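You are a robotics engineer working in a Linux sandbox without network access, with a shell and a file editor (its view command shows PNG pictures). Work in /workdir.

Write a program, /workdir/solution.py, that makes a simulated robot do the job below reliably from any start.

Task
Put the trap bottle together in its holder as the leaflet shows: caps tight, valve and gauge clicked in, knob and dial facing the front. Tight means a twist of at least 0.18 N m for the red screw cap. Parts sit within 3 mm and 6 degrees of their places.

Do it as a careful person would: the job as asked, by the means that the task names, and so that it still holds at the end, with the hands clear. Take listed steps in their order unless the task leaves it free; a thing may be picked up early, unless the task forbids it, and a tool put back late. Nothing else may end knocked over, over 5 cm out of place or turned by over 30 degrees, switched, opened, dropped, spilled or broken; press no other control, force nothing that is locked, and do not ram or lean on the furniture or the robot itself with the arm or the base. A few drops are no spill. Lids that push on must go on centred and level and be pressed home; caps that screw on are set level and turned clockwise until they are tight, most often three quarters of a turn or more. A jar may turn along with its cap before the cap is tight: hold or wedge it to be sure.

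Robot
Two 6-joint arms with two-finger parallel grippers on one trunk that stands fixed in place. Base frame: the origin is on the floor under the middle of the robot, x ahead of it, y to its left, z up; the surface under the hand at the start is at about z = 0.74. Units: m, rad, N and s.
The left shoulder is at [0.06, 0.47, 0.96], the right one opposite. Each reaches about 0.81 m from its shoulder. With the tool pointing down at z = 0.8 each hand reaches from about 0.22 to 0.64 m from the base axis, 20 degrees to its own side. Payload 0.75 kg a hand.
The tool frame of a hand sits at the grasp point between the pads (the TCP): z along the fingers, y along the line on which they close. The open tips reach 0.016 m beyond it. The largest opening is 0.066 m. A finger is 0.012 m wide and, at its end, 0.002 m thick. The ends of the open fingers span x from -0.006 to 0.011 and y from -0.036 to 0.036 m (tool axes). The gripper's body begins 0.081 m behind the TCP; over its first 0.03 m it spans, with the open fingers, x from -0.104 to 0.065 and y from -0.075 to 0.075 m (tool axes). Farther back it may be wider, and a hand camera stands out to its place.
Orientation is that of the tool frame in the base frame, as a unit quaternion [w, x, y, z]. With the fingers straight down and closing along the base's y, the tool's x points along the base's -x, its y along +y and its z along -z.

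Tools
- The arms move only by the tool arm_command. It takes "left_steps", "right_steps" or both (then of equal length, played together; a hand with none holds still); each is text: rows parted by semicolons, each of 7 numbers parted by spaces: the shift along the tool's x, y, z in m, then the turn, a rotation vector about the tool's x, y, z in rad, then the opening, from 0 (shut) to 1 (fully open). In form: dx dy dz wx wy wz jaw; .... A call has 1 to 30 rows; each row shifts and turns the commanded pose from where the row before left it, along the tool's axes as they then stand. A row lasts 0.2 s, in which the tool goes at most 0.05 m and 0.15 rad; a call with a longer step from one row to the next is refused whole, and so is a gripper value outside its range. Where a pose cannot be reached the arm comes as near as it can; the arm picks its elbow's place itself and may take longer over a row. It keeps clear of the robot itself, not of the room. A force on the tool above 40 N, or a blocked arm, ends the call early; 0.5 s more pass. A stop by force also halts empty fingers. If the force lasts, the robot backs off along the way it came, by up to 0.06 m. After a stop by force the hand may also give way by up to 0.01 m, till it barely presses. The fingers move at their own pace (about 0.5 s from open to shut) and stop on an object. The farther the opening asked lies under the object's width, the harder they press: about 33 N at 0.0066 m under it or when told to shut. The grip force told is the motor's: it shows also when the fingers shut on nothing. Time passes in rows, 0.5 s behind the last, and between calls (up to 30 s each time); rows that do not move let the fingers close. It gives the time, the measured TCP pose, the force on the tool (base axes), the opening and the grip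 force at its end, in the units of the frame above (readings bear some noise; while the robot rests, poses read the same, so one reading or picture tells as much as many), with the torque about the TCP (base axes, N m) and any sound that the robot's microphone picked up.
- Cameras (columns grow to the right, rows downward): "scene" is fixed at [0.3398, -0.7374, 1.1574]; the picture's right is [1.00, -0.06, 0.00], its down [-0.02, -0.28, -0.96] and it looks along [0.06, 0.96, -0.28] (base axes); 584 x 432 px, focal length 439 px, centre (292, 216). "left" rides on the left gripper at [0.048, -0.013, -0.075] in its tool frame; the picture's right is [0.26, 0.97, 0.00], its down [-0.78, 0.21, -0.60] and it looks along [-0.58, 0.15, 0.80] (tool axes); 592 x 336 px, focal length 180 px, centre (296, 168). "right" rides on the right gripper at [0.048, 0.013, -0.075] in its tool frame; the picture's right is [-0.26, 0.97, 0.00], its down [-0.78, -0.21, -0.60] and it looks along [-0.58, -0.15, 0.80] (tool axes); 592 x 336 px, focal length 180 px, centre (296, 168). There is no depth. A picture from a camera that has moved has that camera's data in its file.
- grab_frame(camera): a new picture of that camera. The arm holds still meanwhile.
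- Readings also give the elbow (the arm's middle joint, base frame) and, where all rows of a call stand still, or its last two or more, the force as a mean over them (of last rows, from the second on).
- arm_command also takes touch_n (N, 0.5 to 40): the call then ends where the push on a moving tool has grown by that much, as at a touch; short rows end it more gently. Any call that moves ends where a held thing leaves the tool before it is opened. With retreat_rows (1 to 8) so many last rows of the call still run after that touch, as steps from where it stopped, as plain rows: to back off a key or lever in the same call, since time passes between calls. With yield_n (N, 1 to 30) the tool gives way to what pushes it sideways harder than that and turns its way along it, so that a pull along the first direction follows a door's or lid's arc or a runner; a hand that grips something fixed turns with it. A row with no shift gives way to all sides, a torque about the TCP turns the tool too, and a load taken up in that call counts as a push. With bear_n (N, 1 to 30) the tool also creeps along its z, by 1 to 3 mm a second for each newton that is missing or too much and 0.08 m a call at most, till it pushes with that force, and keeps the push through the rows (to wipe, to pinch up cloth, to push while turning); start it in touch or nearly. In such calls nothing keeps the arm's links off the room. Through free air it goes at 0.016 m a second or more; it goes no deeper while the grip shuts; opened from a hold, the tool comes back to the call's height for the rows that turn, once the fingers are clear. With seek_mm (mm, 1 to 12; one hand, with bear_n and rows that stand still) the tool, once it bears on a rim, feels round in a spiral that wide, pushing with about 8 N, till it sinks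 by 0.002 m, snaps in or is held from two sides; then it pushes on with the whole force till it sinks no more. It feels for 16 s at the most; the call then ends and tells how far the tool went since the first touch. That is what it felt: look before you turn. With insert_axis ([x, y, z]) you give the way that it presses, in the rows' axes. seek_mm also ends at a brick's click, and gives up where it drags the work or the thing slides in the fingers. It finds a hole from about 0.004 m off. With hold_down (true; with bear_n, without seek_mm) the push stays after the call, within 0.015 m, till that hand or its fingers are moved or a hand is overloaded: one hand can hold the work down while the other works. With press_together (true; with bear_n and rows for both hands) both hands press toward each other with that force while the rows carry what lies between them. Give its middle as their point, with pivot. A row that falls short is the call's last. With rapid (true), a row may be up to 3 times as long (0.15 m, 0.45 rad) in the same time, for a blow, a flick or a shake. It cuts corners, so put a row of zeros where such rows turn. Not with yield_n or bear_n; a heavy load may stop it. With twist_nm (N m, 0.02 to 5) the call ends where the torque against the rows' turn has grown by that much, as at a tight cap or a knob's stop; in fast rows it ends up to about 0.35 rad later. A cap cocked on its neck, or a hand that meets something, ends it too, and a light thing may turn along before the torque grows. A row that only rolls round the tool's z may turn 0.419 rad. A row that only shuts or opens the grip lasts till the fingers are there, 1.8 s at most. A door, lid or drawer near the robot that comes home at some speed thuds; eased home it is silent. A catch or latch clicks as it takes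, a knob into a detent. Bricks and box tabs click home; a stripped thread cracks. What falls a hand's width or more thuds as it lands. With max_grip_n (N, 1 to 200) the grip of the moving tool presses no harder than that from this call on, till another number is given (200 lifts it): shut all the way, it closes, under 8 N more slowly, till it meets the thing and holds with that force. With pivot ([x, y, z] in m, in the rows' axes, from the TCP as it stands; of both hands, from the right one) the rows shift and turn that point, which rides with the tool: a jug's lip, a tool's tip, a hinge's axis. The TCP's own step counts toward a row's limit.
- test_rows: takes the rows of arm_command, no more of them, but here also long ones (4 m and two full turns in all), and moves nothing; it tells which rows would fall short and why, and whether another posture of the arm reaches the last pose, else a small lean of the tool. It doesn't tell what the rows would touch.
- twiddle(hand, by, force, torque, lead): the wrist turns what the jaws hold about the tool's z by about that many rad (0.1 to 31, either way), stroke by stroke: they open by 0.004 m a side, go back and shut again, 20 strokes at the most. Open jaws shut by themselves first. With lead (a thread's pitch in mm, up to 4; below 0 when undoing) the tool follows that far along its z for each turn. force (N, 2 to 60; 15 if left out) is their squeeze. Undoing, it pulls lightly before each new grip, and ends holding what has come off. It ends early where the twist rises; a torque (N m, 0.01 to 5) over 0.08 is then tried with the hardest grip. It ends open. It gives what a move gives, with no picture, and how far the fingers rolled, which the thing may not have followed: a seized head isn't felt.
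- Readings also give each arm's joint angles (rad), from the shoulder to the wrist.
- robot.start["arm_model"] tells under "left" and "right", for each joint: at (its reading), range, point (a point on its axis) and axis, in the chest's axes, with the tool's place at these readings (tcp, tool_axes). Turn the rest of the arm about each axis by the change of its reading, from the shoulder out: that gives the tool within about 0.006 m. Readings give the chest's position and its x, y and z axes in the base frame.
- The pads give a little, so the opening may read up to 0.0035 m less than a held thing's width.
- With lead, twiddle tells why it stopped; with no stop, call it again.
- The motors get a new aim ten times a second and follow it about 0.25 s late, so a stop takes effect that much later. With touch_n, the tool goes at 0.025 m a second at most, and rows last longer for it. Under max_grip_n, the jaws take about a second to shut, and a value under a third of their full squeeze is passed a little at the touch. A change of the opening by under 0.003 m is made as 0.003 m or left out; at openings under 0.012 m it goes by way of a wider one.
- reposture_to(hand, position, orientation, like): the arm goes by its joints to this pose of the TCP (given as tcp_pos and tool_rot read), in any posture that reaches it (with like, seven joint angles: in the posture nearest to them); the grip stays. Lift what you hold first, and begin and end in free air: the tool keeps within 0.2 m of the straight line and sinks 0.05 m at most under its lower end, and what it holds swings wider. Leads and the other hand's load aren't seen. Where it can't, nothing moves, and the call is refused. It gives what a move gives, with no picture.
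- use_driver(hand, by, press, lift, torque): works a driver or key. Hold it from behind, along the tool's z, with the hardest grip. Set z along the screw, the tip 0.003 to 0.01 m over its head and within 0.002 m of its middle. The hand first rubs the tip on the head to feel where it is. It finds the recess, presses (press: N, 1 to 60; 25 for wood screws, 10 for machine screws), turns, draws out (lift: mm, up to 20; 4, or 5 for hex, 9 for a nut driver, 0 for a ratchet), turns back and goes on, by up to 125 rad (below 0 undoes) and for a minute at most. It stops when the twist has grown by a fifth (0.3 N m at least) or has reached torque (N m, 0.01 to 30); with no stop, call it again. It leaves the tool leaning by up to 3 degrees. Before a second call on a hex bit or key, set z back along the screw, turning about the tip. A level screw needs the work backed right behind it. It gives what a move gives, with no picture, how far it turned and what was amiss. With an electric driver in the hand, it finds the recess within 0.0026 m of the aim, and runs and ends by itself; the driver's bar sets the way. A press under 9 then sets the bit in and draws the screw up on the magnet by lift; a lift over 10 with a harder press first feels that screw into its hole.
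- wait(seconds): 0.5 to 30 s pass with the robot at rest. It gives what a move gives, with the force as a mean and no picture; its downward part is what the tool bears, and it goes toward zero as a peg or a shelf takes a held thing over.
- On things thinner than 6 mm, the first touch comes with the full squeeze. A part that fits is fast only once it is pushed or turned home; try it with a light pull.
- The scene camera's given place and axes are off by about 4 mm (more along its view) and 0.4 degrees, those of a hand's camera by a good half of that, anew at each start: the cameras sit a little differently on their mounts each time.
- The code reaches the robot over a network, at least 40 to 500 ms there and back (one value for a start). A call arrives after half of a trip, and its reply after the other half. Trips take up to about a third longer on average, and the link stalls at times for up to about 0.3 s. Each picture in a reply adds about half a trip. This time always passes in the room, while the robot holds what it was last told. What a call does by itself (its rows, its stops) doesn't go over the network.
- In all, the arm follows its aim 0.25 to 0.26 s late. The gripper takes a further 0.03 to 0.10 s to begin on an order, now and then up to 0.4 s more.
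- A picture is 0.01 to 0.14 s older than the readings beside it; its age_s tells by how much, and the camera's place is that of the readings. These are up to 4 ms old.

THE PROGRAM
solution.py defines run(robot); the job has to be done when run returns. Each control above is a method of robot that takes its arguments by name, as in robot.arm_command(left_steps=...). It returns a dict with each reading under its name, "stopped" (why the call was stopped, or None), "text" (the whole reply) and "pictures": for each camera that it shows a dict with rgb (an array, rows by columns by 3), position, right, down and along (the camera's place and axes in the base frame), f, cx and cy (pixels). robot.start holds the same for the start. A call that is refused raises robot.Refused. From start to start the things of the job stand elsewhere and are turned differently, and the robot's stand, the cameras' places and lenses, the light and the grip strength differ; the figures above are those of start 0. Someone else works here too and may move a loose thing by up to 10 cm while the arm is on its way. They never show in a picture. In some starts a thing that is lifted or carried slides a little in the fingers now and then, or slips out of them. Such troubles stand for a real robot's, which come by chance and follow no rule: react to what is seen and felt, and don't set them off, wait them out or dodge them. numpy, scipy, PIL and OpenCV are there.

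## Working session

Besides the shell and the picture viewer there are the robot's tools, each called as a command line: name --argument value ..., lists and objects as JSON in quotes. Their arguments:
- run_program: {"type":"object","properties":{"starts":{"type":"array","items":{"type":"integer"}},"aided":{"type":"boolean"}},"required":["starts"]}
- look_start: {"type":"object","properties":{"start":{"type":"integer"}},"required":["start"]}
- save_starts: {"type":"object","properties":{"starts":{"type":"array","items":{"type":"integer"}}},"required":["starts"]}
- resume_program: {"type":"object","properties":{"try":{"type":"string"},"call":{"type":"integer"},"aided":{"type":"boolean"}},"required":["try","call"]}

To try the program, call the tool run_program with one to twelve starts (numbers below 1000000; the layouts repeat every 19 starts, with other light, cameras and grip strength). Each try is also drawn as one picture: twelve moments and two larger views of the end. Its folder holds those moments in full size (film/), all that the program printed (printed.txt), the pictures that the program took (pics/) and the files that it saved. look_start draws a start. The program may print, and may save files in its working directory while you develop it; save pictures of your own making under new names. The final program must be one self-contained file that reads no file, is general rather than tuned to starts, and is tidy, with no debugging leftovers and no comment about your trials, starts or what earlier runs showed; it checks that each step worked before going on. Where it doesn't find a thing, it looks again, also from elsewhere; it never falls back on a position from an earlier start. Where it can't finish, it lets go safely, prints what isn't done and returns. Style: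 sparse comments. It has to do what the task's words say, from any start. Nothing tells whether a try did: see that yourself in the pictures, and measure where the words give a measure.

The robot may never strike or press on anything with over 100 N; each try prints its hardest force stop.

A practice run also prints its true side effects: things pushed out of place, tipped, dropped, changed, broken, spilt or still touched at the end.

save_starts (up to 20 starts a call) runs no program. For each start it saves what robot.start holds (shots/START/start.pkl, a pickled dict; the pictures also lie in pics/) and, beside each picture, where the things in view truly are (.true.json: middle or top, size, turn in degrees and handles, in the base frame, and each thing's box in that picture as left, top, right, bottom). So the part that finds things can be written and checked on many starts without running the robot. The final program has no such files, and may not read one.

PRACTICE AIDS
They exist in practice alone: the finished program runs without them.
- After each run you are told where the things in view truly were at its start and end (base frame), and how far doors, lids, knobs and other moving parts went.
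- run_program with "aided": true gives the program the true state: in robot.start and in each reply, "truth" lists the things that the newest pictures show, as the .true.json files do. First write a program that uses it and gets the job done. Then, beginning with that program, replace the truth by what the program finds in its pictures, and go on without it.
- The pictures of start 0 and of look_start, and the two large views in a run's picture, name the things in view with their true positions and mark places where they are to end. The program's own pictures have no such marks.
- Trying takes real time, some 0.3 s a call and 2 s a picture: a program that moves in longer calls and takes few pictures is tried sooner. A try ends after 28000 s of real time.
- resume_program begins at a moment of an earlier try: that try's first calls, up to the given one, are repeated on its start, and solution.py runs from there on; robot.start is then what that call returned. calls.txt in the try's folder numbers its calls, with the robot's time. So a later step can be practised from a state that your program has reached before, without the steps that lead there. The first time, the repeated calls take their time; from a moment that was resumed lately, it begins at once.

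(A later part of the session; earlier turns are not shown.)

```bash
cd /workdir; cat src/a_kin.py src/b_arm.py src/c_shapes.py
```

```text
"""Assembles the trap bottle: bottle into holder, tubes, caps, vent valve, gauge."""
import collections
import contextlib
import functools
import itertools

import cv2
import numpy as np
from scipy.linalg import block_diag
from scipy.spatial import ConvexHull
from scipy.spatial.transform import Rotation

PI = np.pi
TABLE = 0.74
UP = np.array([0.0, 0.0, 1.0])
SIDE = {"left": -1.0, "right": 1.0}
inv, norm, rad = np.linalg.inv, np.linalg.norm, np.radians


class Failed(Exception):
    """A step did not work."""


# ---------------------------------------------------------------- poses

def turn(axis, angle):
    angle = np.asarray(angle, float)
    i, j = (axis + 1) % 3, (axis + 2) % 3
    M = np.zeros(angle.shape + (4, 4))
    M[..., 3, 3] = M[..., axis, axis] = 1
    M[..., i, i] = M[..., j, j] = np.cos(angle)
    M[..., j, i] = np.sin(angle)
    M[..., i, j] = -np.sin(angle)
    return M


def shift(x=0.0, y=0.0, z=0.0):
    x, y, z = np.broadcast_arrays(x, y, z)
    M = np.tile(np.eye(4), x.shape + (1, 1))
    M[..., 0, 3], M[..., 1, 3], M[..., 2, 3] = x, y, z
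    return M


def twist(v):
    M = shift(*v[:3])
    M[:3, :3] = Rotation.from_rotvec(v[3:]).as_matrix()
    return M


def untwist(M):
    return np.r_[M[:3, 3], Rotation.from_matrix(M[:3, :3]).as_rotvec()]


def apply(M, points):
    return points @ M[:3, :3].T + M[:3, 3]


def standing(x, y, yaw=0.0, z=TABLE):
    return shift(x, y, z) @ turn(2, yaw)


def raised(M, height):
    return shift(z=height) @ M


def yaw_of(M):
    return np.arctan2(M[1, 0] - M[0, 1], M[0, 0] + M[1, 1])


def lean_of(M):
    return np.arccos(np.clip(M[2, 2], -1, 1))


def wrap(angle):
    return (angle + PI) % (2 * PI) - PI


def hand_pose(point, heading, lean, roll=0.0):
    """Fingers at a point, leaning from straight down toward a heading; roll 0 has the camera behind."""
    return shift(*point) @ turn(2, heading) @ turn(1, PI - np.asarray(lean)) @ turn(2, roll)


# ---------------------------------------------------------------- arm geometry

UPPER, ELBOW_OFFSET, FORE, WRIST = 0.3, 0.05955, 0.3, 0.2
Q_LOW = np.array([-2.9, -1.7, 0.2, -2.9, 0.3, -2.92])
Q_HIGH = np.array([2.9, 1.15, 3.0, 2.9, 2.1, 2.92])


def links(q):
    """Joint frames from the shoulder out, then the tool."""
    a = turn(2, q[..., 0])
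    b = a @ turn(1, q[..., 1])
    c = b @ shift(ELBOW_OFFSET, 0, UPPER) @ turn(1, q[..., 2])
    d = c @ shift(z=FORE) @ turn(2, q[..., 3])
    e = d @ turn(1, q[..., 4])
    return a, b, c, d, e, e @ turn(2, q[..., 5]) @ shift(z=WRIST)


def forward(q):
    return links(q)[5]


def jacobian(q):
    frames = links(q)
    axes = np.array([F[:3, k] for F, k in zip(frames, (2, 1, 1, 2, 1, 2))])
    arms = frames[5][:3, 3] - np.array([F[:3, 3] for F in frames])
    return np.vstack([np.cross(axes, arms).T, axes.T])


def inverse(M):
    """Joint angles for tool poses in the shoulder's frame, and the reach left over."""
    w = M[..., :3, 3] - WRIST * M[..., :3, 2]
    r, d = np.hypot(w[..., 0], w[..., 1]), norm(w, axis=-1)
    a, skew = np.hypot(UPPER, ELBOW_OFFSET), np.arctan2(ELBOW_OFFSET, UPPER)
    bend = np.arccos(np.clip((d * d - a * a - FORE ** 2) / (2 * a * FORE), -1, 1))
    q0 = np.arctan2(w[..., 1], w[..., 0])
    q1 = np.arctan2(r, w[..., 2]) - np.arctan2(FORE * np.sin(bend), a + FORE * np.cos(bend)) - skew
    W = turn(1, -q1 - bend - skew) @ turn(2, -q0) @ M
    q = [q0, q1, bend + skew, np.arctan2(W[..., 1, 2], W[..., 0, 2]),
         np.arccos(np.clip(W[..., 2, 2], -1, 1)), np.arctan2(W[..., 2, 1], -W[..., 2, 0])]
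    return np.stack(q, -1), a + FORE - d


# ---------------------------------------------------------------- arm control

OPENING = 0.066
PLAY = np.array([4.0, 14.5, 9.5, 3.5, 3.5, 4.5]) * 1e-3
STIFFNESS = np.array([75.0, 260.0, 230.0, 64.0, 100.0, 22.0])
SAG = np.array([0.0, -24.0, -8.0, 0.0, -3.0, 0.0]) * 1e-3
# Uncertainty of an arm's mounting, its joint zeros and its camera's mounting.
ARM_SIGMA = np.r_[[0.004] * 3, 0.005, 0.005, 1e-4, [0.008] * 3, 0.03, 0.05, 0.05, [0.002] * 3, [0.004] * 3]


def quaternion_pose(position, wxyz):
    M = shift(*position)
    M[:3, :3] = Rotation.from_quat(np.roll(wxyz, -1)).as_matrix()
    return M


def camera_pose(picture):
    u, _, v = np.linalg.svd(np.stack([picture[k] for k in ("right", "down", "along")], 1))
    M = shift(*picture["position"])
    M[:3, :3] = u @ v
    return M


class Arm:
    """Moves the true fingertips: joint readings are corrected by the calibration, aims by friction and sag."""

    def __init__(self, robot, hand):
        self.robot, self.hand = robot, hand
        model = robot.start["arm_model"][hand]
        self.shoulder = shift(model["point"][1][0], model["point"][1][1], round(robot.start["chest position"][2], 2))
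        tool = shift(*np.add(model["tcp"], robot.start["chest position"]))
        tool[:3, :3] = Rotation.from_matrix(np.transpose(model["tool_axes"])).as_matrix()
        self.mount = inv(tool) @ camera_pose(robot.start["pictures"][hand])
        self.errors = np.zeros(18)
        self.read(robot.start)
        self.jaw = OPENING
        self.sag = SAG.copy()
        self.aim = self.q + SAG

    def read(self, reply):
        h, s = self.hand, SIDE[self.hand]
        q = np.array(reply[h + "_joint angles"])[[0, 1, 3, 4, 5, 6]] * [s, 1, 1, s, 1, s]
        seen = inv(self.shoulder) @ quaternion_pose(reply[h + "_tcp_pos"], reply[h + "_tool_rot"])
        now = forward(q)
        miss = np.r_[seen[:3, 3] - now[:3, 3], untwist(seen @ inv(now))[3:]]
        weight = np.array([6.0, 6.0, 6.0, 1.0, 1.0, 1.0])
        J = jacobian(q) * weight[:, None]
        self.q = q + np.linalg.solve(J.T @ J + np.eye(6), J.T @ (miss * weight))
        self.gap = reply[h + "_finger_gap"]
        self.force = np.array(reply.get(h + "_mean force", reply[h + "_contact_force"]))
        self.torque = np.array(reply[h + "_ft_torque"])
        self.reply = reply

    def tool_at(self, q, errors=None):
        e = self.errors if errors is None else errors
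        return self.shoulder @ twist(e[:6]) @ forward(q + e[6:12])

    def eye(self, errors=None):
        """The camera in the tool's frame."""
        return twist((self.errors if errors is None else errors)[12:]) @ self.mount

    @property
    def pose(self):
        return self.tool_at(self.q)

    def solve(self, poses):
        q, reach = inverse(inv(self.shoulder @ twist(self.errors[:6])) @ poses)
        return q - self.errors[6:12], reach

    def margin(self, poses):
        """Positive where poses are within reach and joint limits; 1 where they are comfortable."""
        q, reach = self.solve(poses)
        limits = np.minimum(q - Q_LOW, Q_HIGH - q).min(-1)
        return np.minimum(np.minimum((reach - 0.012) / 0.025, limits / 0.25), 1)

    def send(self, aims, **options):
        jaw = " %.4f" % (self.jaw / OPENING)
        chain = [self.aim]
        for aim in aims:
            v = untwist(inv(forward(chain[-1])) @ forward(aim))
            chain += list(np.linspace(chain[-1], aim, int(max(norm(v[:3]) / 0.045, norm(v[3:]) / 0.135)) + 2)[1:])
        for k in range(0, len(chain) - 1, 30):
            poses = forward(np.array(chain[k:k + 31]))
            rows = ";".join(" ".join("%.6f" % v for v in untwist(M)) + jaw for M in inv(poses[:-1]) @ poses[1:])
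            try:
                self.read(self.robot.arm_command(**{self.hand + "_steps": rows}, **options))
            except self.robot.Refused as refusal:
                raise Failed("a move of the %s arm was refused: %s" % (self.hand, refusal))
            self.aim = self.q + self.sag if self.reply["stopped"] else chain[k:k + 31][-1]
            if self.reply["stopped"]:
                if "twist_nm" in options:
                    break
                raise Failed("the %s arm was stopped: %s" % (self.hand, self.reply["stopped"]))
        return self.reply["stopped"]

    def track(self, path, speed=0.12, free=True, **options):
        """Follows a path of joint angles; returns why it was stopped, if it was."""
        path = np.vstack([self.q, path])
        poses = forward(path)
        steps = np.array([untwist(M) for M in inv(poses[:-1]) @ poses[1:]])
        cost = np.max([norm(steps[:, :3], axis=1) / (0.2 * speed), norm(steps[:, 3:], axis=1) / min(0.125, speed),
                       np.abs(np.diff(path, axis=0)).max(1) / 0.2], 0)
        clock = np.r_[0, np.cumsum(cost + 1e-6)]
        ticks = np.linspace(0, clock[-1], int(np.ceil(clock[-1])) + 1)
        q = np.stack([np.interp(ticks, clock, joint) for joint in path.T], 1)
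        way = np.sign(np.diff(q, axis=0)) * (np.ptp(path, axis=0) > 0.0007)
        aims = q[1:] + self.sag + PLAY * way
        if np.abs(aims[0] - self.aim).max() > 0.02 and clock[-1] > 1:
            aims = np.vstack([q[0] + self.sag + PLAY * way[0], aims])
        if self.send(aims, **options):
            return self.reply["stopped"]
        if free:
            lag = self.aim - self.q
            moved = np.abs(q[-1] - q[max(-3, -len(q))]) > 0.003
            self.sag += 0.5 * moved * (lag - PLAY * way[-1] - self.sag)
            self.sag = np.clip(self.sag, lag - 1.2 * PLAY, lag + 1.2 * PLAY)
        return None

    def follow(self, poses, speed=0.12, free=True, **options):
        q, reach = self.solve(np.asarray(poses))
        if reach.min() < 0.002 or np.abs(np.diff(np.vstack([self.q, q]), axis=0)).max() > 1.0:
            raise Failed("the %s arm cannot follow its path" % self.hand)
        return self.track(q, speed, free, **options)

    def line(self, goal, speed=0.1, free=True, **options):
        start = self.pose
        v = untwist(inv(start) @ goal)
        n = int(norm(v[:3]) / 0.005 + norm(v[3:]) / 0.1) + 1
        return self.follow([start @ twist(v * k / n) for k in range(1, n + 1)], speed, free, **options)

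    def settle(self, goal, tolerance=0.0008, point=None, slack_z=2.0, tries=8):
        """Nudges the arm till a point that rides with the tool is in place; returns how far off it is left."""
        point = np.zeros(3) if point is None else point
        for k in range(tries + 1):
            now = self.pose
            miss = (apply(goal, point) - apply(now, point)) / [1, 1, slack_z]
            off = max(norm(miss), 0.06 * norm(untwist(inv(now) @ goal)[3:]))
            if off < tolerance or k == tries:
                return off
            self.follow([goal])

    def press(self, goal, force, point, rows=3):
        """Holds the line of a goal pose while a point that rides with the tool pushes straight down."""
        q = self.solve(raised(goal, (apply(self.pose, point) - apply(goal, point))[2]))[0]
        J = jacobian(q)
        way = np.linalg.lstsq(J, -np.r_[UP, 0, 0, 0], rcond=None)[0]
        load = J.T @ np.r_[-UP, np.cross(goal[:3, :3] @ point, -UP)] * force
        aim = q + self.sag + PLAY * np.clip(way, -1, 1) * np.clip(force / 4, -1, 1) + load / STIFFNESS
        return self.send(np.linspace(self.aim, aim, rows + 1)[1:])

    def grip(self, opening, **options):
        self.jaw = float(np.clip(opening, 0, OPENING))
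        self.send(self.aim[None], **options)

    def bear(self, weight, point):
        """Makes up for the sag under a weight at a point in the room."""
        self.sag = self.sag + jacobian(self.q).T @ np.r_[UP, np.cross(point - self.pose[:3, 3], UP)] * weight / STIFFNESS


# ---------------------------------------------------------------- shapes

SAME = np.eye(4)
FORWARD = turn(1, PI / 2)
SKIN = 0.0003


def strokes(ends, spacing=0.003):
    """Points along straight edges, and the stretch of edge that each stands for."""
    points, steps = [], []
    for a, b in np.asarray(ends, float):
        n = int(np.clip(norm(b - a) / spacing, 2, 24))
        points.append(a + (b - a) * ((np.arange(n) + 0.5) / n)[:, None])
        steps.append(np.tile((b - a) / n, (n, 1)))
    return np.vstack(points), np.vstack(steps)


def circle(r, z, spacing=0.003):
    n = int(np.clip(2 * PI * r / spacing, 16, 90))
    a = (np.arange(n) + 0.5) * 2 * PI / n
    x, y = r * np.cos(a), r * np.sin(a)
    return np.stack([x, y, 0 * a + z], 1), np.stack([-y, x, 0 * a], 1) * 2 * PI / n


class Round:
    """A cylinder along its frame's z. Edges: t(op), b(ottom), s(ides), h(ole at the top), f(oot of the hole)."""

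    def __init__(self, r, z0, z1, shows="tbs", hole=0.0, at=SAME, colour=None):
        self.r, self.z0, self.z1, self.shows, self.hole, self.at, self.colour = r, z0, z1, shows, hole, at, colour
        self.back = inv(at)
        rims = {"t": (r, z1), "b": (r, z0), "h": (hole, z1), "f": (hole, z0)}
        self.rims = [circle(*rims[k]) for k in shows if k in rims]
        spacing = max(0.006, r / 5)
        rings = [circle(r, z, spacing)[0] for z in np.linspace(z0, z1, min(int((z1 - z0) / spacing) + 3, 14))]
        rings += [circle((r + hole) / 2, z, spacing)[0] for z in (z0, z1)]
        self.skin = apply(at, np.vstack(rings))

    def edges(self, eye):
        found = list(self.rims)
        e = apply(self.back, eye)
        if "s" in self.shows and np.hypot(*e[:2]) > 1.05 * self.r:
            a = np.arctan2(e[1], e[0]) + np.arccos(self.r / np.hypot(*e[:2])) * np.array([-1, 1])
            found.append(strokes([[(x, y, self.z0), (x, y, self.z1)]
                                  for x, y in zip(self.r * np.cos(a), self.r * np.sin(a))]))
        return [(apply(self.at, p), s @ self.at[:3, :3].T) for p, s in found]

    def hides(self, points, eye):
        p = apply(self.back, points)
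        d = apply(self.back, eye) - p + 1e-9
        ends = (np.array([[self.z0 + SKIN], [self.z1 - SKIN]]) - p[:, 2]) / d[:, 2]
        lo, hi = np.maximum(ends.min(0), 0), np.minimum(ends.max(0), 1)
        a, b, c = (d[:, :2] ** 2).sum(1), (p[:, :2] * d[:, :2]).sum(1), (p[:, :2] ** 2).sum(1)

        def within(r):
            half = np.sqrt(np.maximum(b * b - a * (c - r * r), 0))
            return np.maximum(np.minimum(hi, (half - b) / a) - np.maximum(lo, (-half - b) / a), 0)

        return within(self.r - SKIN) - (within(self.hole + SKIN) if self.hole else 0) > 1e-4

    def distance(self, points):
        p = apply(self.back, points)
        r = np.hypot(p[..., 0], p[..., 1])
        side = np.maximum(r - self.r, self.hole - r) if self.hole else r - self.r
        end = np.maximum(p[..., 2] - self.z1, self.z0 - p[..., 2])
        return np.where(np.minimum(side, end) > 0, np.hypot(side, end), np.maximum(side, end))


class Notched(Round):
    """A ring with a slot at its front and a bevel inside its top."""

    def __init__(self, r, height, hole, half, colour):
        super().__init__(r, 0, height, "tbs", hole, colour=colour)
        self.half = half
        self.rims = [(p[~self.in_slot(p)], s[~self.in_slot(p)]) for p, s in self.rims + [circle(hole, height - 0.0026)]]
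        inner, outer = np.sqrt(hole ** 2 - half ** 2), np.sqrt(r ** 2 - half ** 2)
        for y in (-half, half):
            corners = [(inner, y, FLOOR), (inner, y, height - 0.002), (outer, y, height), (outer, y, FLOOR)]
            self.rims.append(strokes(list(zip(corners, corners[1:])), 0.002))
        self.skin = self.skin[~self.in_slot(self.skin)]

    def in_slot(self, p):
        return (p[:, 0] > 0) & (np.abs(p[:, 1]) < self.half) & (p[:, 2] > FLOOR)


class Block:
    """The hull of rectangles (z, x0, x1, y0, y1) stacked along z."""

    def __init__(self, *sections, colour=None):
        self.colour = colour
        rings = np.array([[(x0, y0, z), (x1, y0, z), (x1, y1, z), (x0, y1, z)] for z, x0, x1, y0, y1 in sections])
        self.planes = np.unique(ConvexHull(rings.reshape(-1, 3)).equations.round(6), axis=0)
        ends = [(ring[k - 1], ring[k]) for ring in rings for k in range(4)]
        ends += [(a[k], b[k]) for a, b in zip(rings, rings[1:]) for k in range(4)]
        self.lines = strokes(ends)
        self.skin = np.vstack([strokes(ends, 0.008)[0], rings.reshape(-1, 3)])

    def edges(self, eye):
        return [self.lines]

    def hides(self, points, eye):
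        p = points @ self.planes[:, :3].T + self.planes[:, 3] + SKIN
        e = self.planes[:, :3] @ eye + self.planes[:, 3] + SKIN
        t = p / (p - e + 1e-12)
        return np.where(p > 0, np.where(e > 0, 2, t), 0).max(1) < np.where((p <= 0) & (e > 0), t, 1).min(1)

    def distance(self, points):
        return (points @ self.planes[:, :3].T + self.planes[:, 3]).max(-1)


class Dome(Block):
    """Milky glass turned from a profile of (radius, height); only its outline shows."""

    def __init__(self, *profile):
        self.colour = "glass"
        a = np.arange(96) * 2 * PI / 96
        self.rings = np.array([np.stack([r * np.cos(a), r * np.sin(a), 0 * a + z], 1) for r, z in profile])
        self.planes = np.unique(ConvexHull(self.rings[:, ::4].reshape(-1, 3)).equations.round(6), axis=0)
        self.skin = np.vstack([*self.rings[:, ::3], *np.linspace(self.rings[1, ::3], self.rings[2, ::3], 6)[1:-1]])

    def edges(self, eye):
        points = self.rings.reshape(-1, 3)
        rays = (points - eye) @ np.linalg.svd((points.mean(0) - eye)[None])[2].T
        loop = points[cv2.convexHull((rays[:, 1:] / rays[:, :1]).astype(np.float32), returnPoints=False).ravel()]
        loop = np.vstack([loop, loop[0]])
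        way = np.r_[0, np.cumsum(norm(np.diff(loop, axis=0), axis=1))]
        loop = np.stack([np.interp(np.linspace(0, way[-1], 130), way, c) for c in loop.T], 1)
        return [((loop[1:] + loop[:-1]) / 2, np.diff(loop, axis=0))]


def box(x0, x1, y0, y1, z0, z1, colour=None):
    return Block((z0, x0, x1, y0, y1), (z1, x0, x1, y0, y1), colour=colour)


class Body:
    """Shapes that move as one."""

    def __init__(self, *shapes):
        self.shapes = shapes
        self.skin = np.vstack([s.skin for s in shapes])
        self.middle = (self.skin.min(0) + self.skin.max(0)) / 2
        self.radius = norm(self.skin - self.middle, axis=1).max()

    def edges(self, eye):
        found = [(p, s, np.full(len(p), shape.colour == "glass")) for shape in self.shapes for p, s in shape.edges(eye)]
        return [np.concatenate(column) for column in zip(*found)]

    def hides(self, points, eye):
        d = points - eye
        t = np.clip(d @ (self.middle - eye) / (d * d).sum(1), 0, 1)
        hidden = norm(eye + d * t[:, None] - self.middle, axis=1) < self.radius
        if hidden.any():
            hidden[hidden] = np.any([s.hides(points[hidden], eye) for s in self.shapes], 0)
        return hidden

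    def distance(self, points):
        return np.min([s.distance(points) for s in self.shapes], 0)

    def resting(self, turned, middle=None):
        """Its pose on level ground when turned in some way, with a point of it over the origin."""
        x, y, _ = apply(turned, self.middle if middle is None else np.array(middle))
        return shift(-x, -y, -apply(turned, self.skin)[:, 2].min()) @ turned


# ---------------------------------------------------------------- the parts; x is each one's front

NECK_Y, NECK_TOP, MIDDLE_TOP, FLOOR = 0.0375, 0.140, 0.116, 0.006
VALVE_TOP, STAND_TOP, BLOCK_TOP = 0.050, 0.132, 0.026

HOLDER = Body(Notched(0.0648, 0.035, 0.0578, 0.012, "blue"), Round(0.0578, 0, FLOOR, "t", colour="blue"),
              *[box(-0.0124, 0.0124, y - 0.011, y + 0.011, 0, 0.002, "blue") for y in (-0.0749, 0.0749)],
              *[Round(0.0045, 0.002, 0.0045, "t", at=shift(y=y)) for y in (-0.0755, 0.0755)])
BOTTLE = Body(Dome((0.0545, 0), (0.0557, 0.002), (0.0557, 0.068), (0.0547, 0.0755), (0.0516, 0.0825),
                   (0.0467, 0.0885), (0.0404, 0.0931), (0.0329, 0.096), (0.025, 0.097)),
              Round(0.0135, 0.098, MIDDLE_TOP, "ts", colour="glass"),
              *[Round(0.012, 0.092, NECK_TOP, "ts", at=shift(y=y), colour="glass") for y in (-NECK_Y, NECK_Y)],
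              Round(0.0114, 0.069, 0.083, at=shift(z=0.019) @ FORWARD, colour="black"))
STAND = Body(box(-0.0348, 0.0348, -0.055, 0.055, 0, 0.0066), box(-0.0178, 0.0178, -0.0548, 0.0548, 0.1222, STAND_TOP - 0.0003),
             *[Round(0.0038, 0.0066, 0.122, "s", at=shift(y=y)) for y in (-0.048, 0.048)])
BLOCK = Body(box(-0.025, 0.025, -0.065, 0.065, 0, BLOCK_TOP))
CAP = Body(Round(0.0167, 0.0006, 0.0188, "tbsf", 0.0135, colour="red"), Round(0.014, 0.0165, 0.0188, "h", 0.0067, colour="red"))
VALVE = Body(Round(0.0118, 0, VALVE_TOP, "tbsh", 0.0047, colour="black"), Round(0.009, -0.017, 0, "bs", colour="white"),
             Round(0.0088, 0.0178, 0.028, at=shift(z=0.0114) @ FORWARD, colour="yellow"))
GAUGE = Body(Round(0.0239, -0.0104, 0.0102, at=shift(z=0.033) @ FORWARD), Round(0.0077, 0, 0.009, "s"),
             Round(0.0039, -0.011, 0, "bs"))
DIAL = circle(0.013, 0.0102)[0][:, ::-1] + 0.033 * UP


def tube(length, colour):
    return Body(Round(0.0115, 0, 0.002, "t", colour=colour), Round(0.0057, 0.002, 0.037, "s", colour=colour),
                Round(0.005, 0.037, 0.040, "th", 0.003, colour=colour), Round(0.007, -0.005, 0, "s", colour=colour),
                Round(0.0039, -length, -0.008, "bs", colour=colour))


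LONG_TUBE, SHORT_TUBE = tube(0.118, "white"), tube(0.032, "blue")


@functools.lru_cache(None)
def hand_body(hand, gap_mm, fingers_only=False):
    g, y = gap_mm / 2000, 0.013 * SIDE[hand]
    fingers = [Block(*[(z, x0, x1, s * g, s * (g + thick)) for z, x0, x1, thick in
                       ((0.016, -0.006, 0.007, 0.002), (-0.05, -0.03, 0.03, 0.027), (-0.078, -0.023, 0.023, 0.031))])
               for s in (-1, 1)]
    if fingers_only:
        return Body(*fingers)
    return Body(*fingers, box(-0.025, 0.025, -0.075, 0.075, -0.104, -0.077),
                box(0.02, 0.066, y - 0.012, y + 0.012, -0.1, -0.076), box(-0.125, -0.038, -0.025, 0.025, -0.14, -0.098),
                box(-0.038, 0.02, -0.028, 0.028, -0.14, -0.104), Round(0.037, -0.25, -0.14))


class Thing:
    """A body that stands by itself, sits in another thing or is held by an arm."""

    doubt, lost, store = 1.0, False, None

    def __init__(self, name, body, looks=None, parent=None, local=None):
        self.name, self.body, self.looks, self.parent, self.local = name, body, looks, parent, local

    @property
    def pose(self):
        return self.local if self.parent is None else self.parent.pose @ self.local

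    def lineage(self):
        return [self] + (self.parent.lineage() if isinstance(self.parent, Thing) else [self.parent])

    def attach(self, parent):
        self.local = self.pose if parent is None else inv(parent.pose) @ self.pose
        self.parent = parent
```

```bash
cd /workdir; cat src/d_sight.py
```

```text
# ---------------------------------------------------------------- pictures

BLUR, GAMMA, FAINT = 0.6, 1.8, 0.04
VIEW_SIGMA = np.array([0.0004] * 3 + [0.002] * 3)


def sample(image, pixels):
    flat = np.clip(pixels - 0.5, -100, 2000).astype(np.float32).reshape(-1, 2)
    rows = np.resize(flat, (len(flat) // 1000 + 1, 1000, 2))
    values = cv2.remap(image, rows, None, cv2.INTER_LINEAR).reshape((-1,) + image.shape[2:])
    return values[:len(flat)].reshape(pixels.shape[:-1] + image.shape[2:])


def grid(span, step):
    ticks = np.arange(-int(span / step), int(span / step) + 1) * step
    return np.stack(np.meshgrid(ticks, ticks), -1).reshape(-1, 2)


def ramp(x, low, high):
    return np.clip((x - low) / (high - low), 0, 1)


def grain_of(image):
    """The direction of edges, by doubled angles, nearly regardless of their contrast."""
    dy, dx = np.gradient(image, axis=(0, 1))
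    grain = np.stack([(dx * dx - dy * dy).sum(2), 2 * (dx * dy).sum(2)], -1)
    power = norm(grain, axis=2)
    return grain / (0.5 * power + 0.5 * cv2.dilate(power, np.ones((3, 3))) + FAINT ** 2)[..., None]


def in_sight(points, eye, bodies):
    seen = np.ones(len(points), bool)
    for body, M in bodies:
        if seen.any():
            seen[seen] = ~body.hides(apply(inv(M), points[seen]), apply(inv(M), eye))
    return seen


class View:
    """A hand camera's picture and where the hands were."""

    def __init__(self, arm, picture, arms):
        self.arm, self.f, self.centre = arm, picture["f"], np.array([picture["cx"], picture["cy"]])
        arm.q = inverse(inv(arm.shoulder) @ camera_pose(picture) @ inv(arm.mount))[0]
        self.hands = {a: (a.q, a.gap) for a in arms}
        self.slip = SAME
        self.update()
        rgb = picture["rgb"].astype(np.float32)
        grey = rgb[(rgb.min(2) > 70) & (rgb.max(2) < 235) & (np.ptp(rgb, axis=2) < 0.3 * rgb.max(2))]
        rgb /= np.median(grey, 0) if len(grey) > 500 else 150
        self.light = cv2.GaussianBlur(rgb ** GAMMA, (0, 0), BLUR)
        rgb = cv2.GaussianBlur(rgb, (0, 0), BLUR)
        self.size = np.array(rgb.shape[1::-1])
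        self.image = np.log(rgb + 0.25).astype(np.float32)
        self.grain = grain_of(self.image)
        r, g, b = np.moveaxis(np.log(rgb + 0.08), 2, 0)
        self.masks = {"blue": ramp(b - np.maximum(r, g), 0.12, 0.3),
                      "red": ramp(r - g, 0.25, 0.5) * ramp(b - g, -0.3, -0.15),
                      "yellow": ramp(g - b, 0.3, 0.6) * ramp(g - r, -0.4, -0.28) * ramp(r - g, -0.1, 0.0),
                      "black": ramp(rgb.max(2), 0.62, 0.42), "white": ramp(rgb.min(2), 0.5, 0.9),
                      "bright": ramp(rgb.min(2), 1.05, 1.25)}
        self.masks = {k: m.astype(np.float32) for k, m in self.masks.items()}

    def mounted(self, errors=None):
        return self.arm.tool_at(self.hands[self.arm][0], errors) @ self.arm.eye(errors)

    def update(self):
        self.camera = self.mounted() @ self.slip
        self.eye = self.camera[:3, 3]

    def pose(self, thing):
        """Where a thing was when the picture was taken."""
        if thing.parent is None:
            return thing.local
        if isinstance(thing.parent, Thing):
            return self.pose(thing.parent) @ thing.local
        return thing.parent.tool_at(self.hands[thing.parent][0]) @ thing.local

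    def project(self, points):
        p = (points - self.eye) @ self.camera[:3, :3]
        return p[..., :2] / np.maximum(p[..., 2:], 1e-3) * self.f + self.centre

    def shows(self, points, things=()):
        pixels = self.project(points)
        seen = ((pixels > 3) & (pixels < self.size - 3)).all(1)
        hands = [(hand_body(a.hand, round(gap * 1000) + 1, a is self.arm), a.tool_at(q)) for a, (q, gap) in self.hands.items()]
        seen[seen] = in_sight(points[seen], self.eye, hands + [(t.body, self.pose(t)) for t in things])
        return seen

    def outline(self, thing, things):
        """A thing's visible edges: points, their pixels, normals and lengths in the picture, and which are glass."""
        M = self.pose(thing)
        points, steps, glass = thing.body.edges(apply(inv(M), self.eye))
        points, steps = apply(M, points), steps @ M[:3, :3].T
        seen = self.shows(points, things)
        points, pixels = points[seen], self.project(points[seen])
        along = (self.project(points + 0.01 * steps[seen]) - pixels) * 100
        length = norm(along, axis=1) + 1e-9
        return points, pixels, along[:, ::-1] * [-1, 1] / length[:, None], np.minimum(length, 4), glass[seen]

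    def edge_near(self, pixels, normals, reach):
        """Offset and contrast of the best edge within reach of each pixel, along its normal."""
        s = np.arange(-np.ceil(2 * reach) - 2, np.ceil(2 * reach) + 3) / 2
        profile = sample(self.light, pixels[:, None] + normals[:, None] * s[:, None])
        profile /= 2.1 * profile.mean((1, 2), keepdims=True) + 0.15
        g, s = norm(profile[:, 2:] - profile[:, :-2], axis=-1), s[2:-2]
        peaks = np.minimum(g[:, 1:-1], 0.3) * ((g[:, 1:-1] >= g[:, 2:]) & (g[:, 1:-1] > g[:, :-2]))
        i, k = np.arange(len(g)), (np.sqrt(peaks) * np.exp(-(s / reach) ** 2)).argmax(1)
        a, b, c = g[i, k], g[i, k + 1], g[i, k + 2]
        return s[k] + np.clip(0.25 * (a - c) / np.minimum(a - 2 * b + c, -1e-6), -0.25, 0.25), peaks[i, k]

    def support(self, pixels, normals, length):
        """How much of the edges' length runs along the picture's grain, for one or many placings."""
        x, y = normals.T
        grain = sample(self.grain, pixels)
        return grain[..., 0] @ (length * (x * x - y * y)) + grain[..., 1] @ (length * 2 * x * y)

    def match(self, thing, things, reach):
        """Finds a thing's edges: its glass and the rest each as a whole within reach, then edge by edge."""
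        points, pixels, normals, length, glass = self.outline(thing, things)
        moves, move = grid(reach, 0.7), np.zeros_like(pixels)
        for kind in (glass, ~glass):
            move[kind] = moves[(self.support(pixels[kind] + moves[:, None], normals[kind], length[kind])
                                * (1 - 0.2 * (moves ** 2).sum(1) / (reach + 0.1) ** 2)).argmax()]
        offset, contrast = self.edge_near(pixels + move, normals, 1.5 + 0.15 * reach)
        offset += (normals * move).sum(1)
        weight = length * np.where(glass, 0.5 * ramp(contrast, 0.02, 0.07), ramp(contrast, 0.03, 0.15))
        return points, normals, offset, weight


# ---------------------------------------------------------------- fitting

def adjoint(M):
    A = np.kron(np.eye(2), M[:3, :3])
    A[:3, 3:] = np.cross(M[:3, 3], M[:3, :3].T).T
    return A


def flat(position, angle):
    """Freedom to slide and turn on a level surface."""
    return np.array([position, position, 1e-5, 1e-5, 1e-5, angle])


def axes_of(thing):
    """A thing's freedom is given in its parent's axes, and about the TCP if it is held."""
    return adjoint(thing.local) if isinstance(thing.parent, Arm) else np.kron(np.eye(2), thing.local[:3, :3])


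def fit(views, things, loose, reaches, calibrate=(), match=View.match, others=None):
    """Moves the loose things, and the errors of the arms to calibrate, till the models lie on the pictures' edges."""
    sigmas = {**loose, **{a: ARM_SIGMA for a in calibrate}, **{v: VIEW_SIGMA for v in views}}
    ends = np.cumsum([len(s) for s in sigmas.values()])
    slots = {key: slice(end - len(s), end) for (key, s), end in zip(sigmas.items(), ends)}
    scales = [(axes_of(key) if key in loose else np.eye(len(s))) / s[:, None] for key, s in sigmas.items()]
    prior = block_diag(*[S.T @ S for S in scales])
    first = {t: t.local for t in loose}
    for reach in reaches:
        blocks = []
        for view in views:
            base = np.zeros((6, len(prior)))
            base[:, slots[view]] = -adjoint(view.camera)
            if view.arm in calibrate:
                back = inv(view.mounted())
                base[:, slots[view.arm]] = -1e6 * np.transpose(
                    [untwist(view.mounted(view.arm.errors + d) @ back) for d in np.eye(18) * 1e-6])
            for thing in things:
                points, normals, offset, weight = match(view, thing, others or things, reach)
                if weight.sum() > 1:
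                    B = base.copy()
                    for t in set(thing.lineage()) & set(loose):
                        B[:, slots[t]] = adjoint(view.pose(t))
                    p = (points - view.eye) @ view.camera[:3, :3]
                    g = np.c_[normals, -(normals * p[:, :2]).sum(1) / p[:, 2]] * view.f / p[:, 2:] @ view.camera[:3, :3].T
                    blocks.append((np.c_[g, np.cross(points, g)], B, offset, weight))
        now = np.concatenate([untwist(inv(first[t]) @ t.local) for t in loose] + [a.errors for a in calibrate]
                             + [untwist(v.slip) for v in views])
        step = np.zeros(len(prior))
        noise = 0.5 + 0.1 * reach
        for scale in np.geomspace(2 * reach + 1, noise, 7):
            H, pull = prior, -prior @ now
            for G, B, offset, weight in blocks:
                w = weight / (1 + ((G @ (B @ step) - offset) / scale) ** 2) ** 2 / (2 * noise) ** 2
                H, pull = H + B.T @ (G.T * w @ G) @ B, pull + B.T @ (G.T @ (w * offset))
            step = np.linalg.solve(H, pull)
        for t in loose:
            t.local = t.local @ twist(step[slots[t]])
        for arm in calibrate:
            arm.errors = arm.errors + step[slots[arm]]
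        for view in views:
            view.slip = view.slip @ twist(step[slots[view]])
            view.update()
    spread = np.sqrt(np.diag(inv(H)))
    return {key: spread[slot] for key, slot in slots.items()}


def agreement(views, thing, things):
    """The share of a thing's visible edges that the pictures bear out, and their length in pixels."""
    good = total = 1e-9
    for view in views:
        points, pixels, normals, length, glass = view.outline(thing, things)
        good += view.support(pixels, normals, length)
        total += length.sum()
    return good / total, total


def votes(views, colour, points, things=()):
    """The share of the views that show a colour at each point."""
    hits, counts = np.zeros(len(points)), np.full(len(points), 0.7)
    for view in views:
        seen = view.shows(points, things)
        hits[seen] += sample(view.masks[colour], view.project(points[seen]))
        counts += seen
    return hits / counts


def peaks(views, colour, height, size, count, things=()):
    """The likeliest places on the bench for a coloured patch of some size."""
    step = max(size / 5, 0.003)
    x, y = np.meshgrid(np.arange(0.22, 0.72, step), np.arange(-0.42, 0.56, step))
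    points = np.stack([x.ravel(), y.ravel(), np.full(x.size, TABLE + height)], 1)
    share = cv2.GaussianBlur(votes(views, colour, points, things).reshape(x.shape), (0, 0), 0.4 * size / step).ravel()
    found = []
    while len(found) < count and share.max() > 0.1:
        found.append(points[share.argmax()])
        share[norm(points - found[-1], axis=1) < max(1.6 * size, 0.025)] = 0
    return found


def match_blue(view, thing, things, reach):
    """Where a blue thing lies in a picture as a whole, even if that is far from where it is expected."""
    points = apply(thing.pose, thing.body.skin[::4])
    pixels, shifts = view.project(points), grid(reach, reach / 20)
    share = sample(view.masks["blue"], pixels + shifts[:, None]).mean(1) * np.exp(-(shifts ** 2).sum(1) / (3 * reach) ** 2)
    best = shifts[share > share.max() - 0.01].mean(0)
    weight = 5 * ramp(share.max(), 0.4, 0.8) * ramp(view.shows(points).mean(), 0.6, 0.95)
    return np.tile(points.mean(0), (2, 1)), np.eye(2), best, np.full(2, weight)


CELL = 0.002
BENCH_X, BENCH_Y = np.meshgrid(np.arange(0.19, 0.76, CELL), np.arange(-0.46, 0.62, CELL))


def plan(views, height, colour):
    """The pictures' grain and one of their colours laid on a level plane; what is at that height adds up."""
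    points = np.stack([BENCH_X, BENCH_Y, 0 * BENCH_X + TABLE + height], -1)
    total, count = 0, 1.5
    for view in views:
        coarse = points[::4, ::4]
        seen = view.shows(coarse.reshape(-1, 3)) & (norm(coarse - view.eye, axis=2) < 0.5).ravel()
        seen = cv2.resize(cv2.erode(seen.reshape(coarse.shape[:2]).astype(np.float32), None), points.shape[1::-1])[..., None]
        pixels = view.project(points)
        tint = sample(view.masks[colour], pixels) if colour in view.masks else np.ones(BENCH_X.shape)
        total, count = total + seen * np.dstack([grain_of(sample(view.image, pixels)), tint]), count + seen
    return cv2.GaussianBlur(total / count, (0, 0), 0.7)


def places(views, family, rest, heights, yaws):
    """The likeliest places and yaws on the bench for a thing, with what sits in it, that rests in a given way."""
    edges = []
    for thing in family:
        M = rest @ inv(family[0].pose) @ thing.pose
        for side in (-1, 1):
            points, steps, _ = thing.body.edges(apply(inv(M), np.array([0.001, 0.001, side])))
            edges.append(np.c_[apply(M, points), steps @ M[:3, :3].T])
    edges = np.vstack(edges)
    layers = [(plan(views, h, family[0].body.shapes[0].colour), edges[np.abs(edges[:, 2] - h) < 0.0035]) for h in heights]
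    scores = np.zeros((len(yaws),) + BENCH_X.shape)
    for score, yaw in zip(scores, yaws):
        for grain, layer in layers:
            points, steps = apply(turn(2, yaw), layer[:, :3]), apply(turn(2, yaw), layer[:, 3:])
            length, angle = norm(steps[:, :2], axis=1), 2 * np.arctan2(steps[:, 1], steps[:, 0])
            cells = np.round(points[:, :2] / CELL).astype(int)
            half = np.abs(cells).max()
            for k, part in enumerate((np.cos(angle), np.sin(angle))):
                kernel = np.zeros((2 * half + 1, 2 * half + 1), np.float32)
                np.add.at(kernel, (cells[:, 1] + half, cells[:, 0] + half), -part * length / length.sum())
                score += cv2.filter2D(grain[..., k], -1, kernel, borderType=cv2.BORDER_CONSTANT)
    best = scores.max(0) * ramp(cv2.GaussianBlur(layers[0][0][..., 2], (0, 0), 3), 0, 0.3)
    while best.max() > 0.05:
        at = np.unravel_index(best.argmax(), best.shape)
        yield standing(BENCH_X[at], BENCH_Y[at], yaws[scores[:, at[0], at[1]].argmax()])
        best[np.hypot(BENCH_X - BENCH_X[at], BENCH_Y - BENCH_Y[at]) < 0.02] = 0


def colour_share(views, family, things):
    """How much of the coloured surface that should show has its colour."""
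    good, total = 1.0, 2.0
    for view, thing in itertools.product(views, family):
        for shape in thing.body.shapes:
            if shape.colour in view.masks:
                points = apply(view.pose(thing), 0.8 * shape.skin + 0.2 * shape.skin.mean(0))
                points = points[view.shows(apply(view.pose(thing), shape.skin), things)]
                good, total = good + sample(view.masks[shape.colour], view.project(points)).sum(), total + len(points)
    return good / total


def likeness(views, family, things):
    shares, lengths = np.transpose([agreement(views, t, things) for t in family])
    return shares @ lengths / (lengths.sum() + 15) * (0.4 + 0.6 * colour_share(views, family, things))


def best_views(views, thing, count):
    points = apply(thing.pose, thing.body.skin[::7])
    return sorted(views, key=lambda v: -v.shows(points).mean() ** 2 / norm(v.eye - points.mean(0)))[:count]


def rate(views, thing, candidates):
    """How well each of many local poses, not far from a thing's present one, lies on the pictures' grain."""
    good, total = 0, 30
    for view in views:
        M = view.pose(thing)
        eye = apply(inv(M), view.eye)
        points, steps, _ = thing.body.edges(eye)
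        keep = np.flatnonzero(~thing.body.hides(points, eye))
        keep = keep[::len(keep) // 300 + 1]
        poses = M @ inv(thing.local) @ candidates
        a, b = [view.project(p @ poses[:, :3, :3].transpose(0, 2, 1) + poses[:, None, :3, 3])
                for p in (points[keep], points[keep] + 0.1 * steps[keep])]
        x, y = np.moveaxis(10 * (b - a), -1, 0)
        length = np.hypot(x, y) + 1e-9
        weight = np.minimum(length, 4) * ((a > 0) & (a < view.size)).all(-1)
        grain = sample(cv2.GaussianBlur(view.grain, (0, 0), 1.2), a)
        good += (weight * (grain[..., 0] * (y * y - x * x) - grain[..., 1] * 2 * x * y) / length ** 2).sum(1)
        total += weight.sum(1)
    return good / total


def hunt(views, thing, things, candidates, freedom, count=10):
    """Keeps a thing's pose unless one of many candidates fits the pictures clearly better; returns its likeness."""
    scores = rate(views, thing, candidates)
    marks = candidates[:, :3] @ np.c_[thing.body.middle + 0.7 * thing.body.radius * np.eye(3), np.ones(3)].T
    starts, found = [thing.local], []
    for _ in range(count):
        starts.append(candidates[scores.argmax()])
        scores[norm(marks - marks[scores.argmax()], axis=1).max(1) < 0.004] = -1
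    for thing.local in starts:
        for reaches in ([4, 2], [2, 0])[:1 + bool(found)]:
            fit(views, [thing], {thing: freedom}, reaches, others=things)
        found.append((likeness(views, [thing], things), thing.local))
    score, best = max(found, key=lambda f: f[0])
    if score < 1.15 * found[0][0] + 0.03:
        score, best = found[0][0], starts[0]
    else:
        note("hunt", thing.name, [round(float(f[0]), 2) for f in found], untwist(inv(starts[0]) @ best) * 1e3)
    thing.local = best
    return score
```

```bash
cd /workdir; cat src/e_plan.py
```

```text
# ---------------------------------------------------------------- free space

FOREARM = Body(Round(0.04, -0.03, FORE + 0.03))
PLATFORM = box(-0.3, 0.19, -1.0, 1.0, 0.6, 0.84)
UNEXPLORED = [PLATFORM, box(0.2, 0.7, -1.0, 1.0, 0.6, 0.925), box(0.69, 1.0, -1.0, 1.0, 0.6, 1.01)]
LITTERED = [box(0.2, 1.0, -1.0, 1.0, 0.6, TABLE + 0.025)]
ELSEWHERE = shift(-0.04, 0.06, 0.02)
FAR, HEADROOM = 0.04, 0.02
BACK_OFF = shift(z=-0.09)
Grip = collections.namedtuple("Grip", "pose width opening dislike")
Move = collections.namedtuple("Move", "arm grip parent pose")


def room_around(holder):
    """The bench, the leaflets at its back and the neighbours' things at either side."""
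    x, y = holder[:2, 3]
    return [PLATFORM, box(0.0, 1.0, -1.0, 1.0, 0.6, TABLE - 0.004),
            Block((TABLE, x + 0.185, 1.0, -1.0, 1.0), (1.02, x + 0.24, 1.0, -1.0, 1.0)),
            box(0.2, 1.0, -1.0, y - 0.36, 0.6, TABLE + 0.015), box(x + 0.01, 1.0, -1.0, y - 0.34, 0.6, TABLE + 0.08),
            box(0.2, 1.0, y + 0.48, 1.0, 0.6, TABLE + 0.12)]


def combinations(*values):
    return [v.ravel() for v in np.meshgrid(*values)]


def apart(a, A, b, B):
    """The gap between two placed bodies, as far as it is small."""
    M = inv(A) @ B
    if norm(apply(M, b.middle) - a.middle) > a.radius + b.radius + FAR:
        return FAR
    gap = FAR
    for body, points in ((a, apply(M, b.skin)), (b, apply(inv(M), a.skin))):
        gap = body.distance(points[norm(points - body.middle, axis=1) < body.radius + FAR]).min(initial=gap)
    return gap


class Space:
    """Knows what stands where, and finds ways through it."""

    def __init__(self, arms, things):
        self.arms, self.things = arms, things
        self.room, self.middle = UNEXPLORED, None
        self.restless = 0.0  # How far chance sways the choice of a grip, so that one that failed is not tried for ever.
        self.random = np.random.default_rng(0)

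    def known(self):
        return [t for t in self.things if all(x.local is not None for x in t.lineage()[:-1])]

    def family(self, root):
        return [t for t in self.things if root in t.lineage()]

    def bodies(self, *without):
        return [(t.body, t.pose) for t in self.known() if not set(without) & set(t.lineage())]

    def limbs(self, arm, q, gap):
        return [(hand_body(arm.hand, round(gap * 1000)), arm.tool_at(q)), (FOREARM, arm.shoulder @ links(q)[2])]

    def obstacles(self, arm, *without):
        return self.bodies(arm, *without) + [limb for a in self.arms if a is not arm for limb in self.limbs(a, a.q, a.gap)]

    def load(self, arm):
        return [(t.body, inv(arm.pose) @ t.pose) for t in self.family(arm)]

    def gap(self, moving, obstacles):
        points = np.vstack([apply(M, body.skin) for body, M in moving])
        return min([FAR] + [shape.distance(points).min() for shape in self.room]
                   + [apart(*a, *b) for a in moving for b in obstacles])

    def clearance(self, arm, q, opening, obstacles, load=()):
        return self.gap(self.limbs(arm, q, opening) + [(body, arm.tool_at(q) @ M) for body, M in load], obstacles)

    def passable(self, arm, path, opening, obstacles, load, wanted):
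        """Whether a path of joint angles keeps its distance, which may be less near its ends."""
        tips = forward(path)[:, :3, 3]
        need = np.minimum(*[self.clearance(arm, path[k], opening, obstacles, load) - 0.003
                            + 10 * wanted * norm(tips - tips[k], axis=1) for k in (0, -1)])
        return all(self.clearance(arm, path[k], opening, obstacles, load) >= min(need[k], wanted)
                   for k in self.random.permutation(len(path)))

    def travel(self, arm, goal, speed=0.2):
        """Moves through free air to a pose, by the joints; a load stays low and over the bench if it can."""
        obstacles, load, start = self.obstacles(arm), self.load(arm), arm.pose
        routes = [[], [raised(goal, 0.05)], [raised(start, 0.05)], [raised(start, 0.05), raised(goal, 0.05)]]
        routes += [[shift(*self.random.uniform([-0.1, -0.08, 0.0], [0.04, 0.08, 0.16]) * size) @ M for M in (start, goal)]
                   for size in np.linspace(0.3, 1.5, 120)]
        paths = []
        for vias in routes:
            stops = [arm.q] + [np.clip(arm.solve(M)[0], Q_LOW, Q_HIGH) for M in vias] + [arm.solve(goal)[0]]
            path = np.vstack([arm.q] + [np.linspace(a, b, int(np.abs(b - a).max() / 0.05) + 2)[1:]
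                                        for a, b in zip(stops, stops[1:])])
            tips = arm.tool_at(path)[:, :3, 3]
            risk = tips[1:, 2] - TABLE + 5 * np.maximum(self.middle[0] - 0.14 - tips[1:, 0], 0) if load else 0.1
            paths.append((len(path) / 5000 + (risk * norm(np.diff(tips, axis=0), axis=1)).sum(), path))
        for wanted, (_, path) in itertools.product((0.024, 0.017, 0.011), sorted(paths, key=lambda p: p[0])):
            if self.passable(arm, path, max(arm.jaw, arm.gap), obstacles, load, wanted):
                return arm.track(path[1:], speed)
        raise Failed("no free way for the %s arm" % arm.hand)

    def upright_way(self, arm, part, grip, start, end):
        """Joint angles that carry a part from one pose to another, upright and as low as may be."""
        t = np.linspace(0, 1, 41)
        obstacles, turned = self.bodies(part), yaw_of(end @ inv(start))
        rest = untwist(inv(turn(2, turned) @ start) @ end)[3:]
        for lift, bulge, yaw in itertools.product((0, 0.04, 0.1), (0, 0.06, -0.06), (turned, turned - 2 * PI * np.sign(turned))):
            poses = turn(2, yaw * t) @ start @ [twist(np.r_[0, 0, 0, rest * s]) for s in t]
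            way = (end - start)[:3, 3]
            poses[:, :3, 3] = start[:3, 3] + np.outer(t, way) + np.outer(np.sin(PI * t), [bulge, 0, 0])
            poses[:, 2, 3] = start[2, 3] + lift + way[2] * ramp(norm(way[:2]) * (1 - t), 0.19, 0.15)
            path, reach = arm.solve(np.concatenate([np.linspace(start, poses[0], 5)[:-1], poses,
                                                    np.linspace(poses[-1], end, 5)[1:]]) @ grip)
            if (reach.min() > 0.008 and (path > Q_LOW).all() and (path < Q_HIGH).all() and np.abs(np.diff(path, axis=0)).max() < 0.5
                    and self.passable(arm, path, part.width, obstacles, [(part.body, inv(grip))], 0.012)):
                return path
        return None

    def vantage(self, arm, points, distances, elevation, across, busy=(), ignore=()):
        """A free pose from which an arm's camera sees points well, if possible at right angles to other lines of sight."""
        middle, eye = points.mean(0), arm.eye()
        d, heading, lean, roll = combinations(distances, rad(range(0, 360, 15)), rad([5, 20, 35, 50, 65]), rad([-90, -45, 0, 45, 90, 150, -150]))
        poses = hand_pose(middle, heading, lean, roll) @ shift(*-apply(eye, np.outer(d, [0, -0.39, 0.92])).T)
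        eyes = (poses @ eye)[:, :3, 3]
        rays = (eyes - middle) / d[:, None]
        margin = arm.margin(poses)
        cost = 10 * d + 2 * np.abs(np.arcsin(rays[:, 2]) - elevation) - 0.5 * margin + 0.1 * np.abs(roll)
        for other in across:
            line = (other - middle)[:2]
            cost += 2 * (rays[:, :2] @ line / norm(line) / (norm(rays[:, :2], axis=1) + 1e-6)) ** 2
        obstacles, best = self.obstacles(arm) + list(busy), (np.inf, None)
        sights = self.obstacles(arm, *ignore)
        for k in np.flatnonzero(margin > 0.1)[cost[margin > 0.1].argsort()][:400]:
            if cost[k] > best[0]:
                break
            total = cost[k] + 4 * (1 - in_sight(points, eyes[k], sights).mean())
            if total < best[0] and self.clearance(arm, arm.solve(poses[k])[0], OPENING, obstacles) > 0.028:
                best = total, poses[k]
        return best[1]

    def spots(self, part, rests, count):
        """Free places on the bench, the nearest first, where a part can be put down to take a new grip."""
        r = max(norm(apply(rest, part.body.skin)[:, :2], axis=1).max() for rest in rests)
        room, obstacles, free = Body(Round(r, 0, part.body.radius)), self.bodies(part), []
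        points = self.middle + np.transpose(combinations(np.arange(-0.14, 0.13, 0.04), np.arange(-0.28, 0.33, 0.04)))
        for point in points[norm(points - part.pose[:2, 3], axis=1).argsort()]:
            if (len(free) < count and all(norm(point - other) > part.spacing for other in free)
                    and self.gap([(room, standing(*point, z=TABLE + 0.025))], []) > 0.02
                    and min(apart(room, standing(*point), *b) for b in obstacles) > 0.025):
                free.append(point)
        return [(None, standing(*point, yaw) @ rest) for point in free for yaw in rad(range(0, 360, 20)) for rest in rests]

    def choose(self, part, grips, goals, spots=()):
        """The first move of the best way to bring a part to a goal. Goals and spots are pairs of parent and pose."""
        held = part.parent in self.arms
        if held:
            grips = [part.grip._replace(pose=inv(part.local), dislike=0)] + grips
        targets = [(part.parent, part.pose), *goals, *spots]
        states = np.array([pose for _, pose in targets])
        heights = np.array([0 if parent in self.arms else part.clear_of(parent) for parent, _ in targets])
        tools = states[:, None] @ np.array([grip.pose for grip in grips])
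        skin = hand_body("left", 20).skin
        above = (tools[..., 2, :3] @ skin[ConvexHull(skin).vertices].T).min(-1) + tools[..., 2, 3] > TABLE - 0.003
        margin = np.zeros((2,) + above.shape)
        for M in (tools, shift(z=heights)[:, None] @ tools, tools @ BACK_OFF):
            margin[:, above] = np.maximum(margin[:, above], [1 - arm.margin(M[above]) for arm in self.arms])
        margin = np.hstack((1 - margin) * above)
        cost = np.where(margin > 0.02, 1.5 * (1 - margin) ** 2 + np.tile([grip.dislike for grip in grips], 2), np.inf)
        cost += self.restless * self.random.random(cost.shape[1])
        cost[1:] += 2 * norm(states[1:, :2, 3] - states[0, :2, 3], axis=1)[:, None]
        if held:
            cost[0] = np.inf
            cost[0, self.arms.index(part.parent) * len(grips)] = 0
        obstacles, checked = self.bodies(part), {(0, g) for g in range(cost.shape[1]) if held}
        for _ in range(600):
            value = np.r_[np.inf, np.zeros(len(goals)), np.full(len(spots), np.inf)]
            for _ in range(4):
                onward = cost + value[:, None]
                total = cost + onward[1:].min(0) + 2
                value = np.minimum(value, total.min(1))
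            if not np.isfinite(value[0]):
                return None
            moves, state = [], 0
            while not moves or state > len(goals):
                g = total[state].argmin()
                moves.append((state, g, onward[1:, g].argmin() + 1))
                state = moves[-1][2]
            for a, g, b in moves:
                arm, grip = self.arms[g // len(grips)], grips[g % len(grips)]
                for s in {a, b}:
                    if (s, g) not in checked:
                        checked.add((s, g))
                        gap = min(self.clearance(arm, arm.solve(states[s] @ grip.pose @ shift(z=-z))[0], grip.opening, obstacles)
                                  for z in (0, 0.03, 0.09))
                        cost[s, g] += np.inf if gap < 0.002 else 100 * max(0.004 - gap, 0)
                if part.weight and np.isfinite(cost[[a, b], g]).all() and self.upright_way(
                        arm, part, grip.pose, raised(states[a], heights[a]), raised(states[b], heights[b])) is None:
                    cost[b, g] = np.inf
            if all(np.isfinite(cost[[a, b], g]).all() for a, g, b in moves):
                a, g, b = moves[0]
                note("plan", [(self.arms[g // len(grips)].hand, "lean %.0f" % np.degrees(PI - lean_of(grips[g % len(grips)].pose)),
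                               getattr(targets[b][0], "name", None), "tilt %.0f" % np.degrees(lean_of(states[b]))) for a, g, b in moves])
                return Move(self.arms[g // len(grips)], grips[g % len(grips)], *targets[b])
        return None
```

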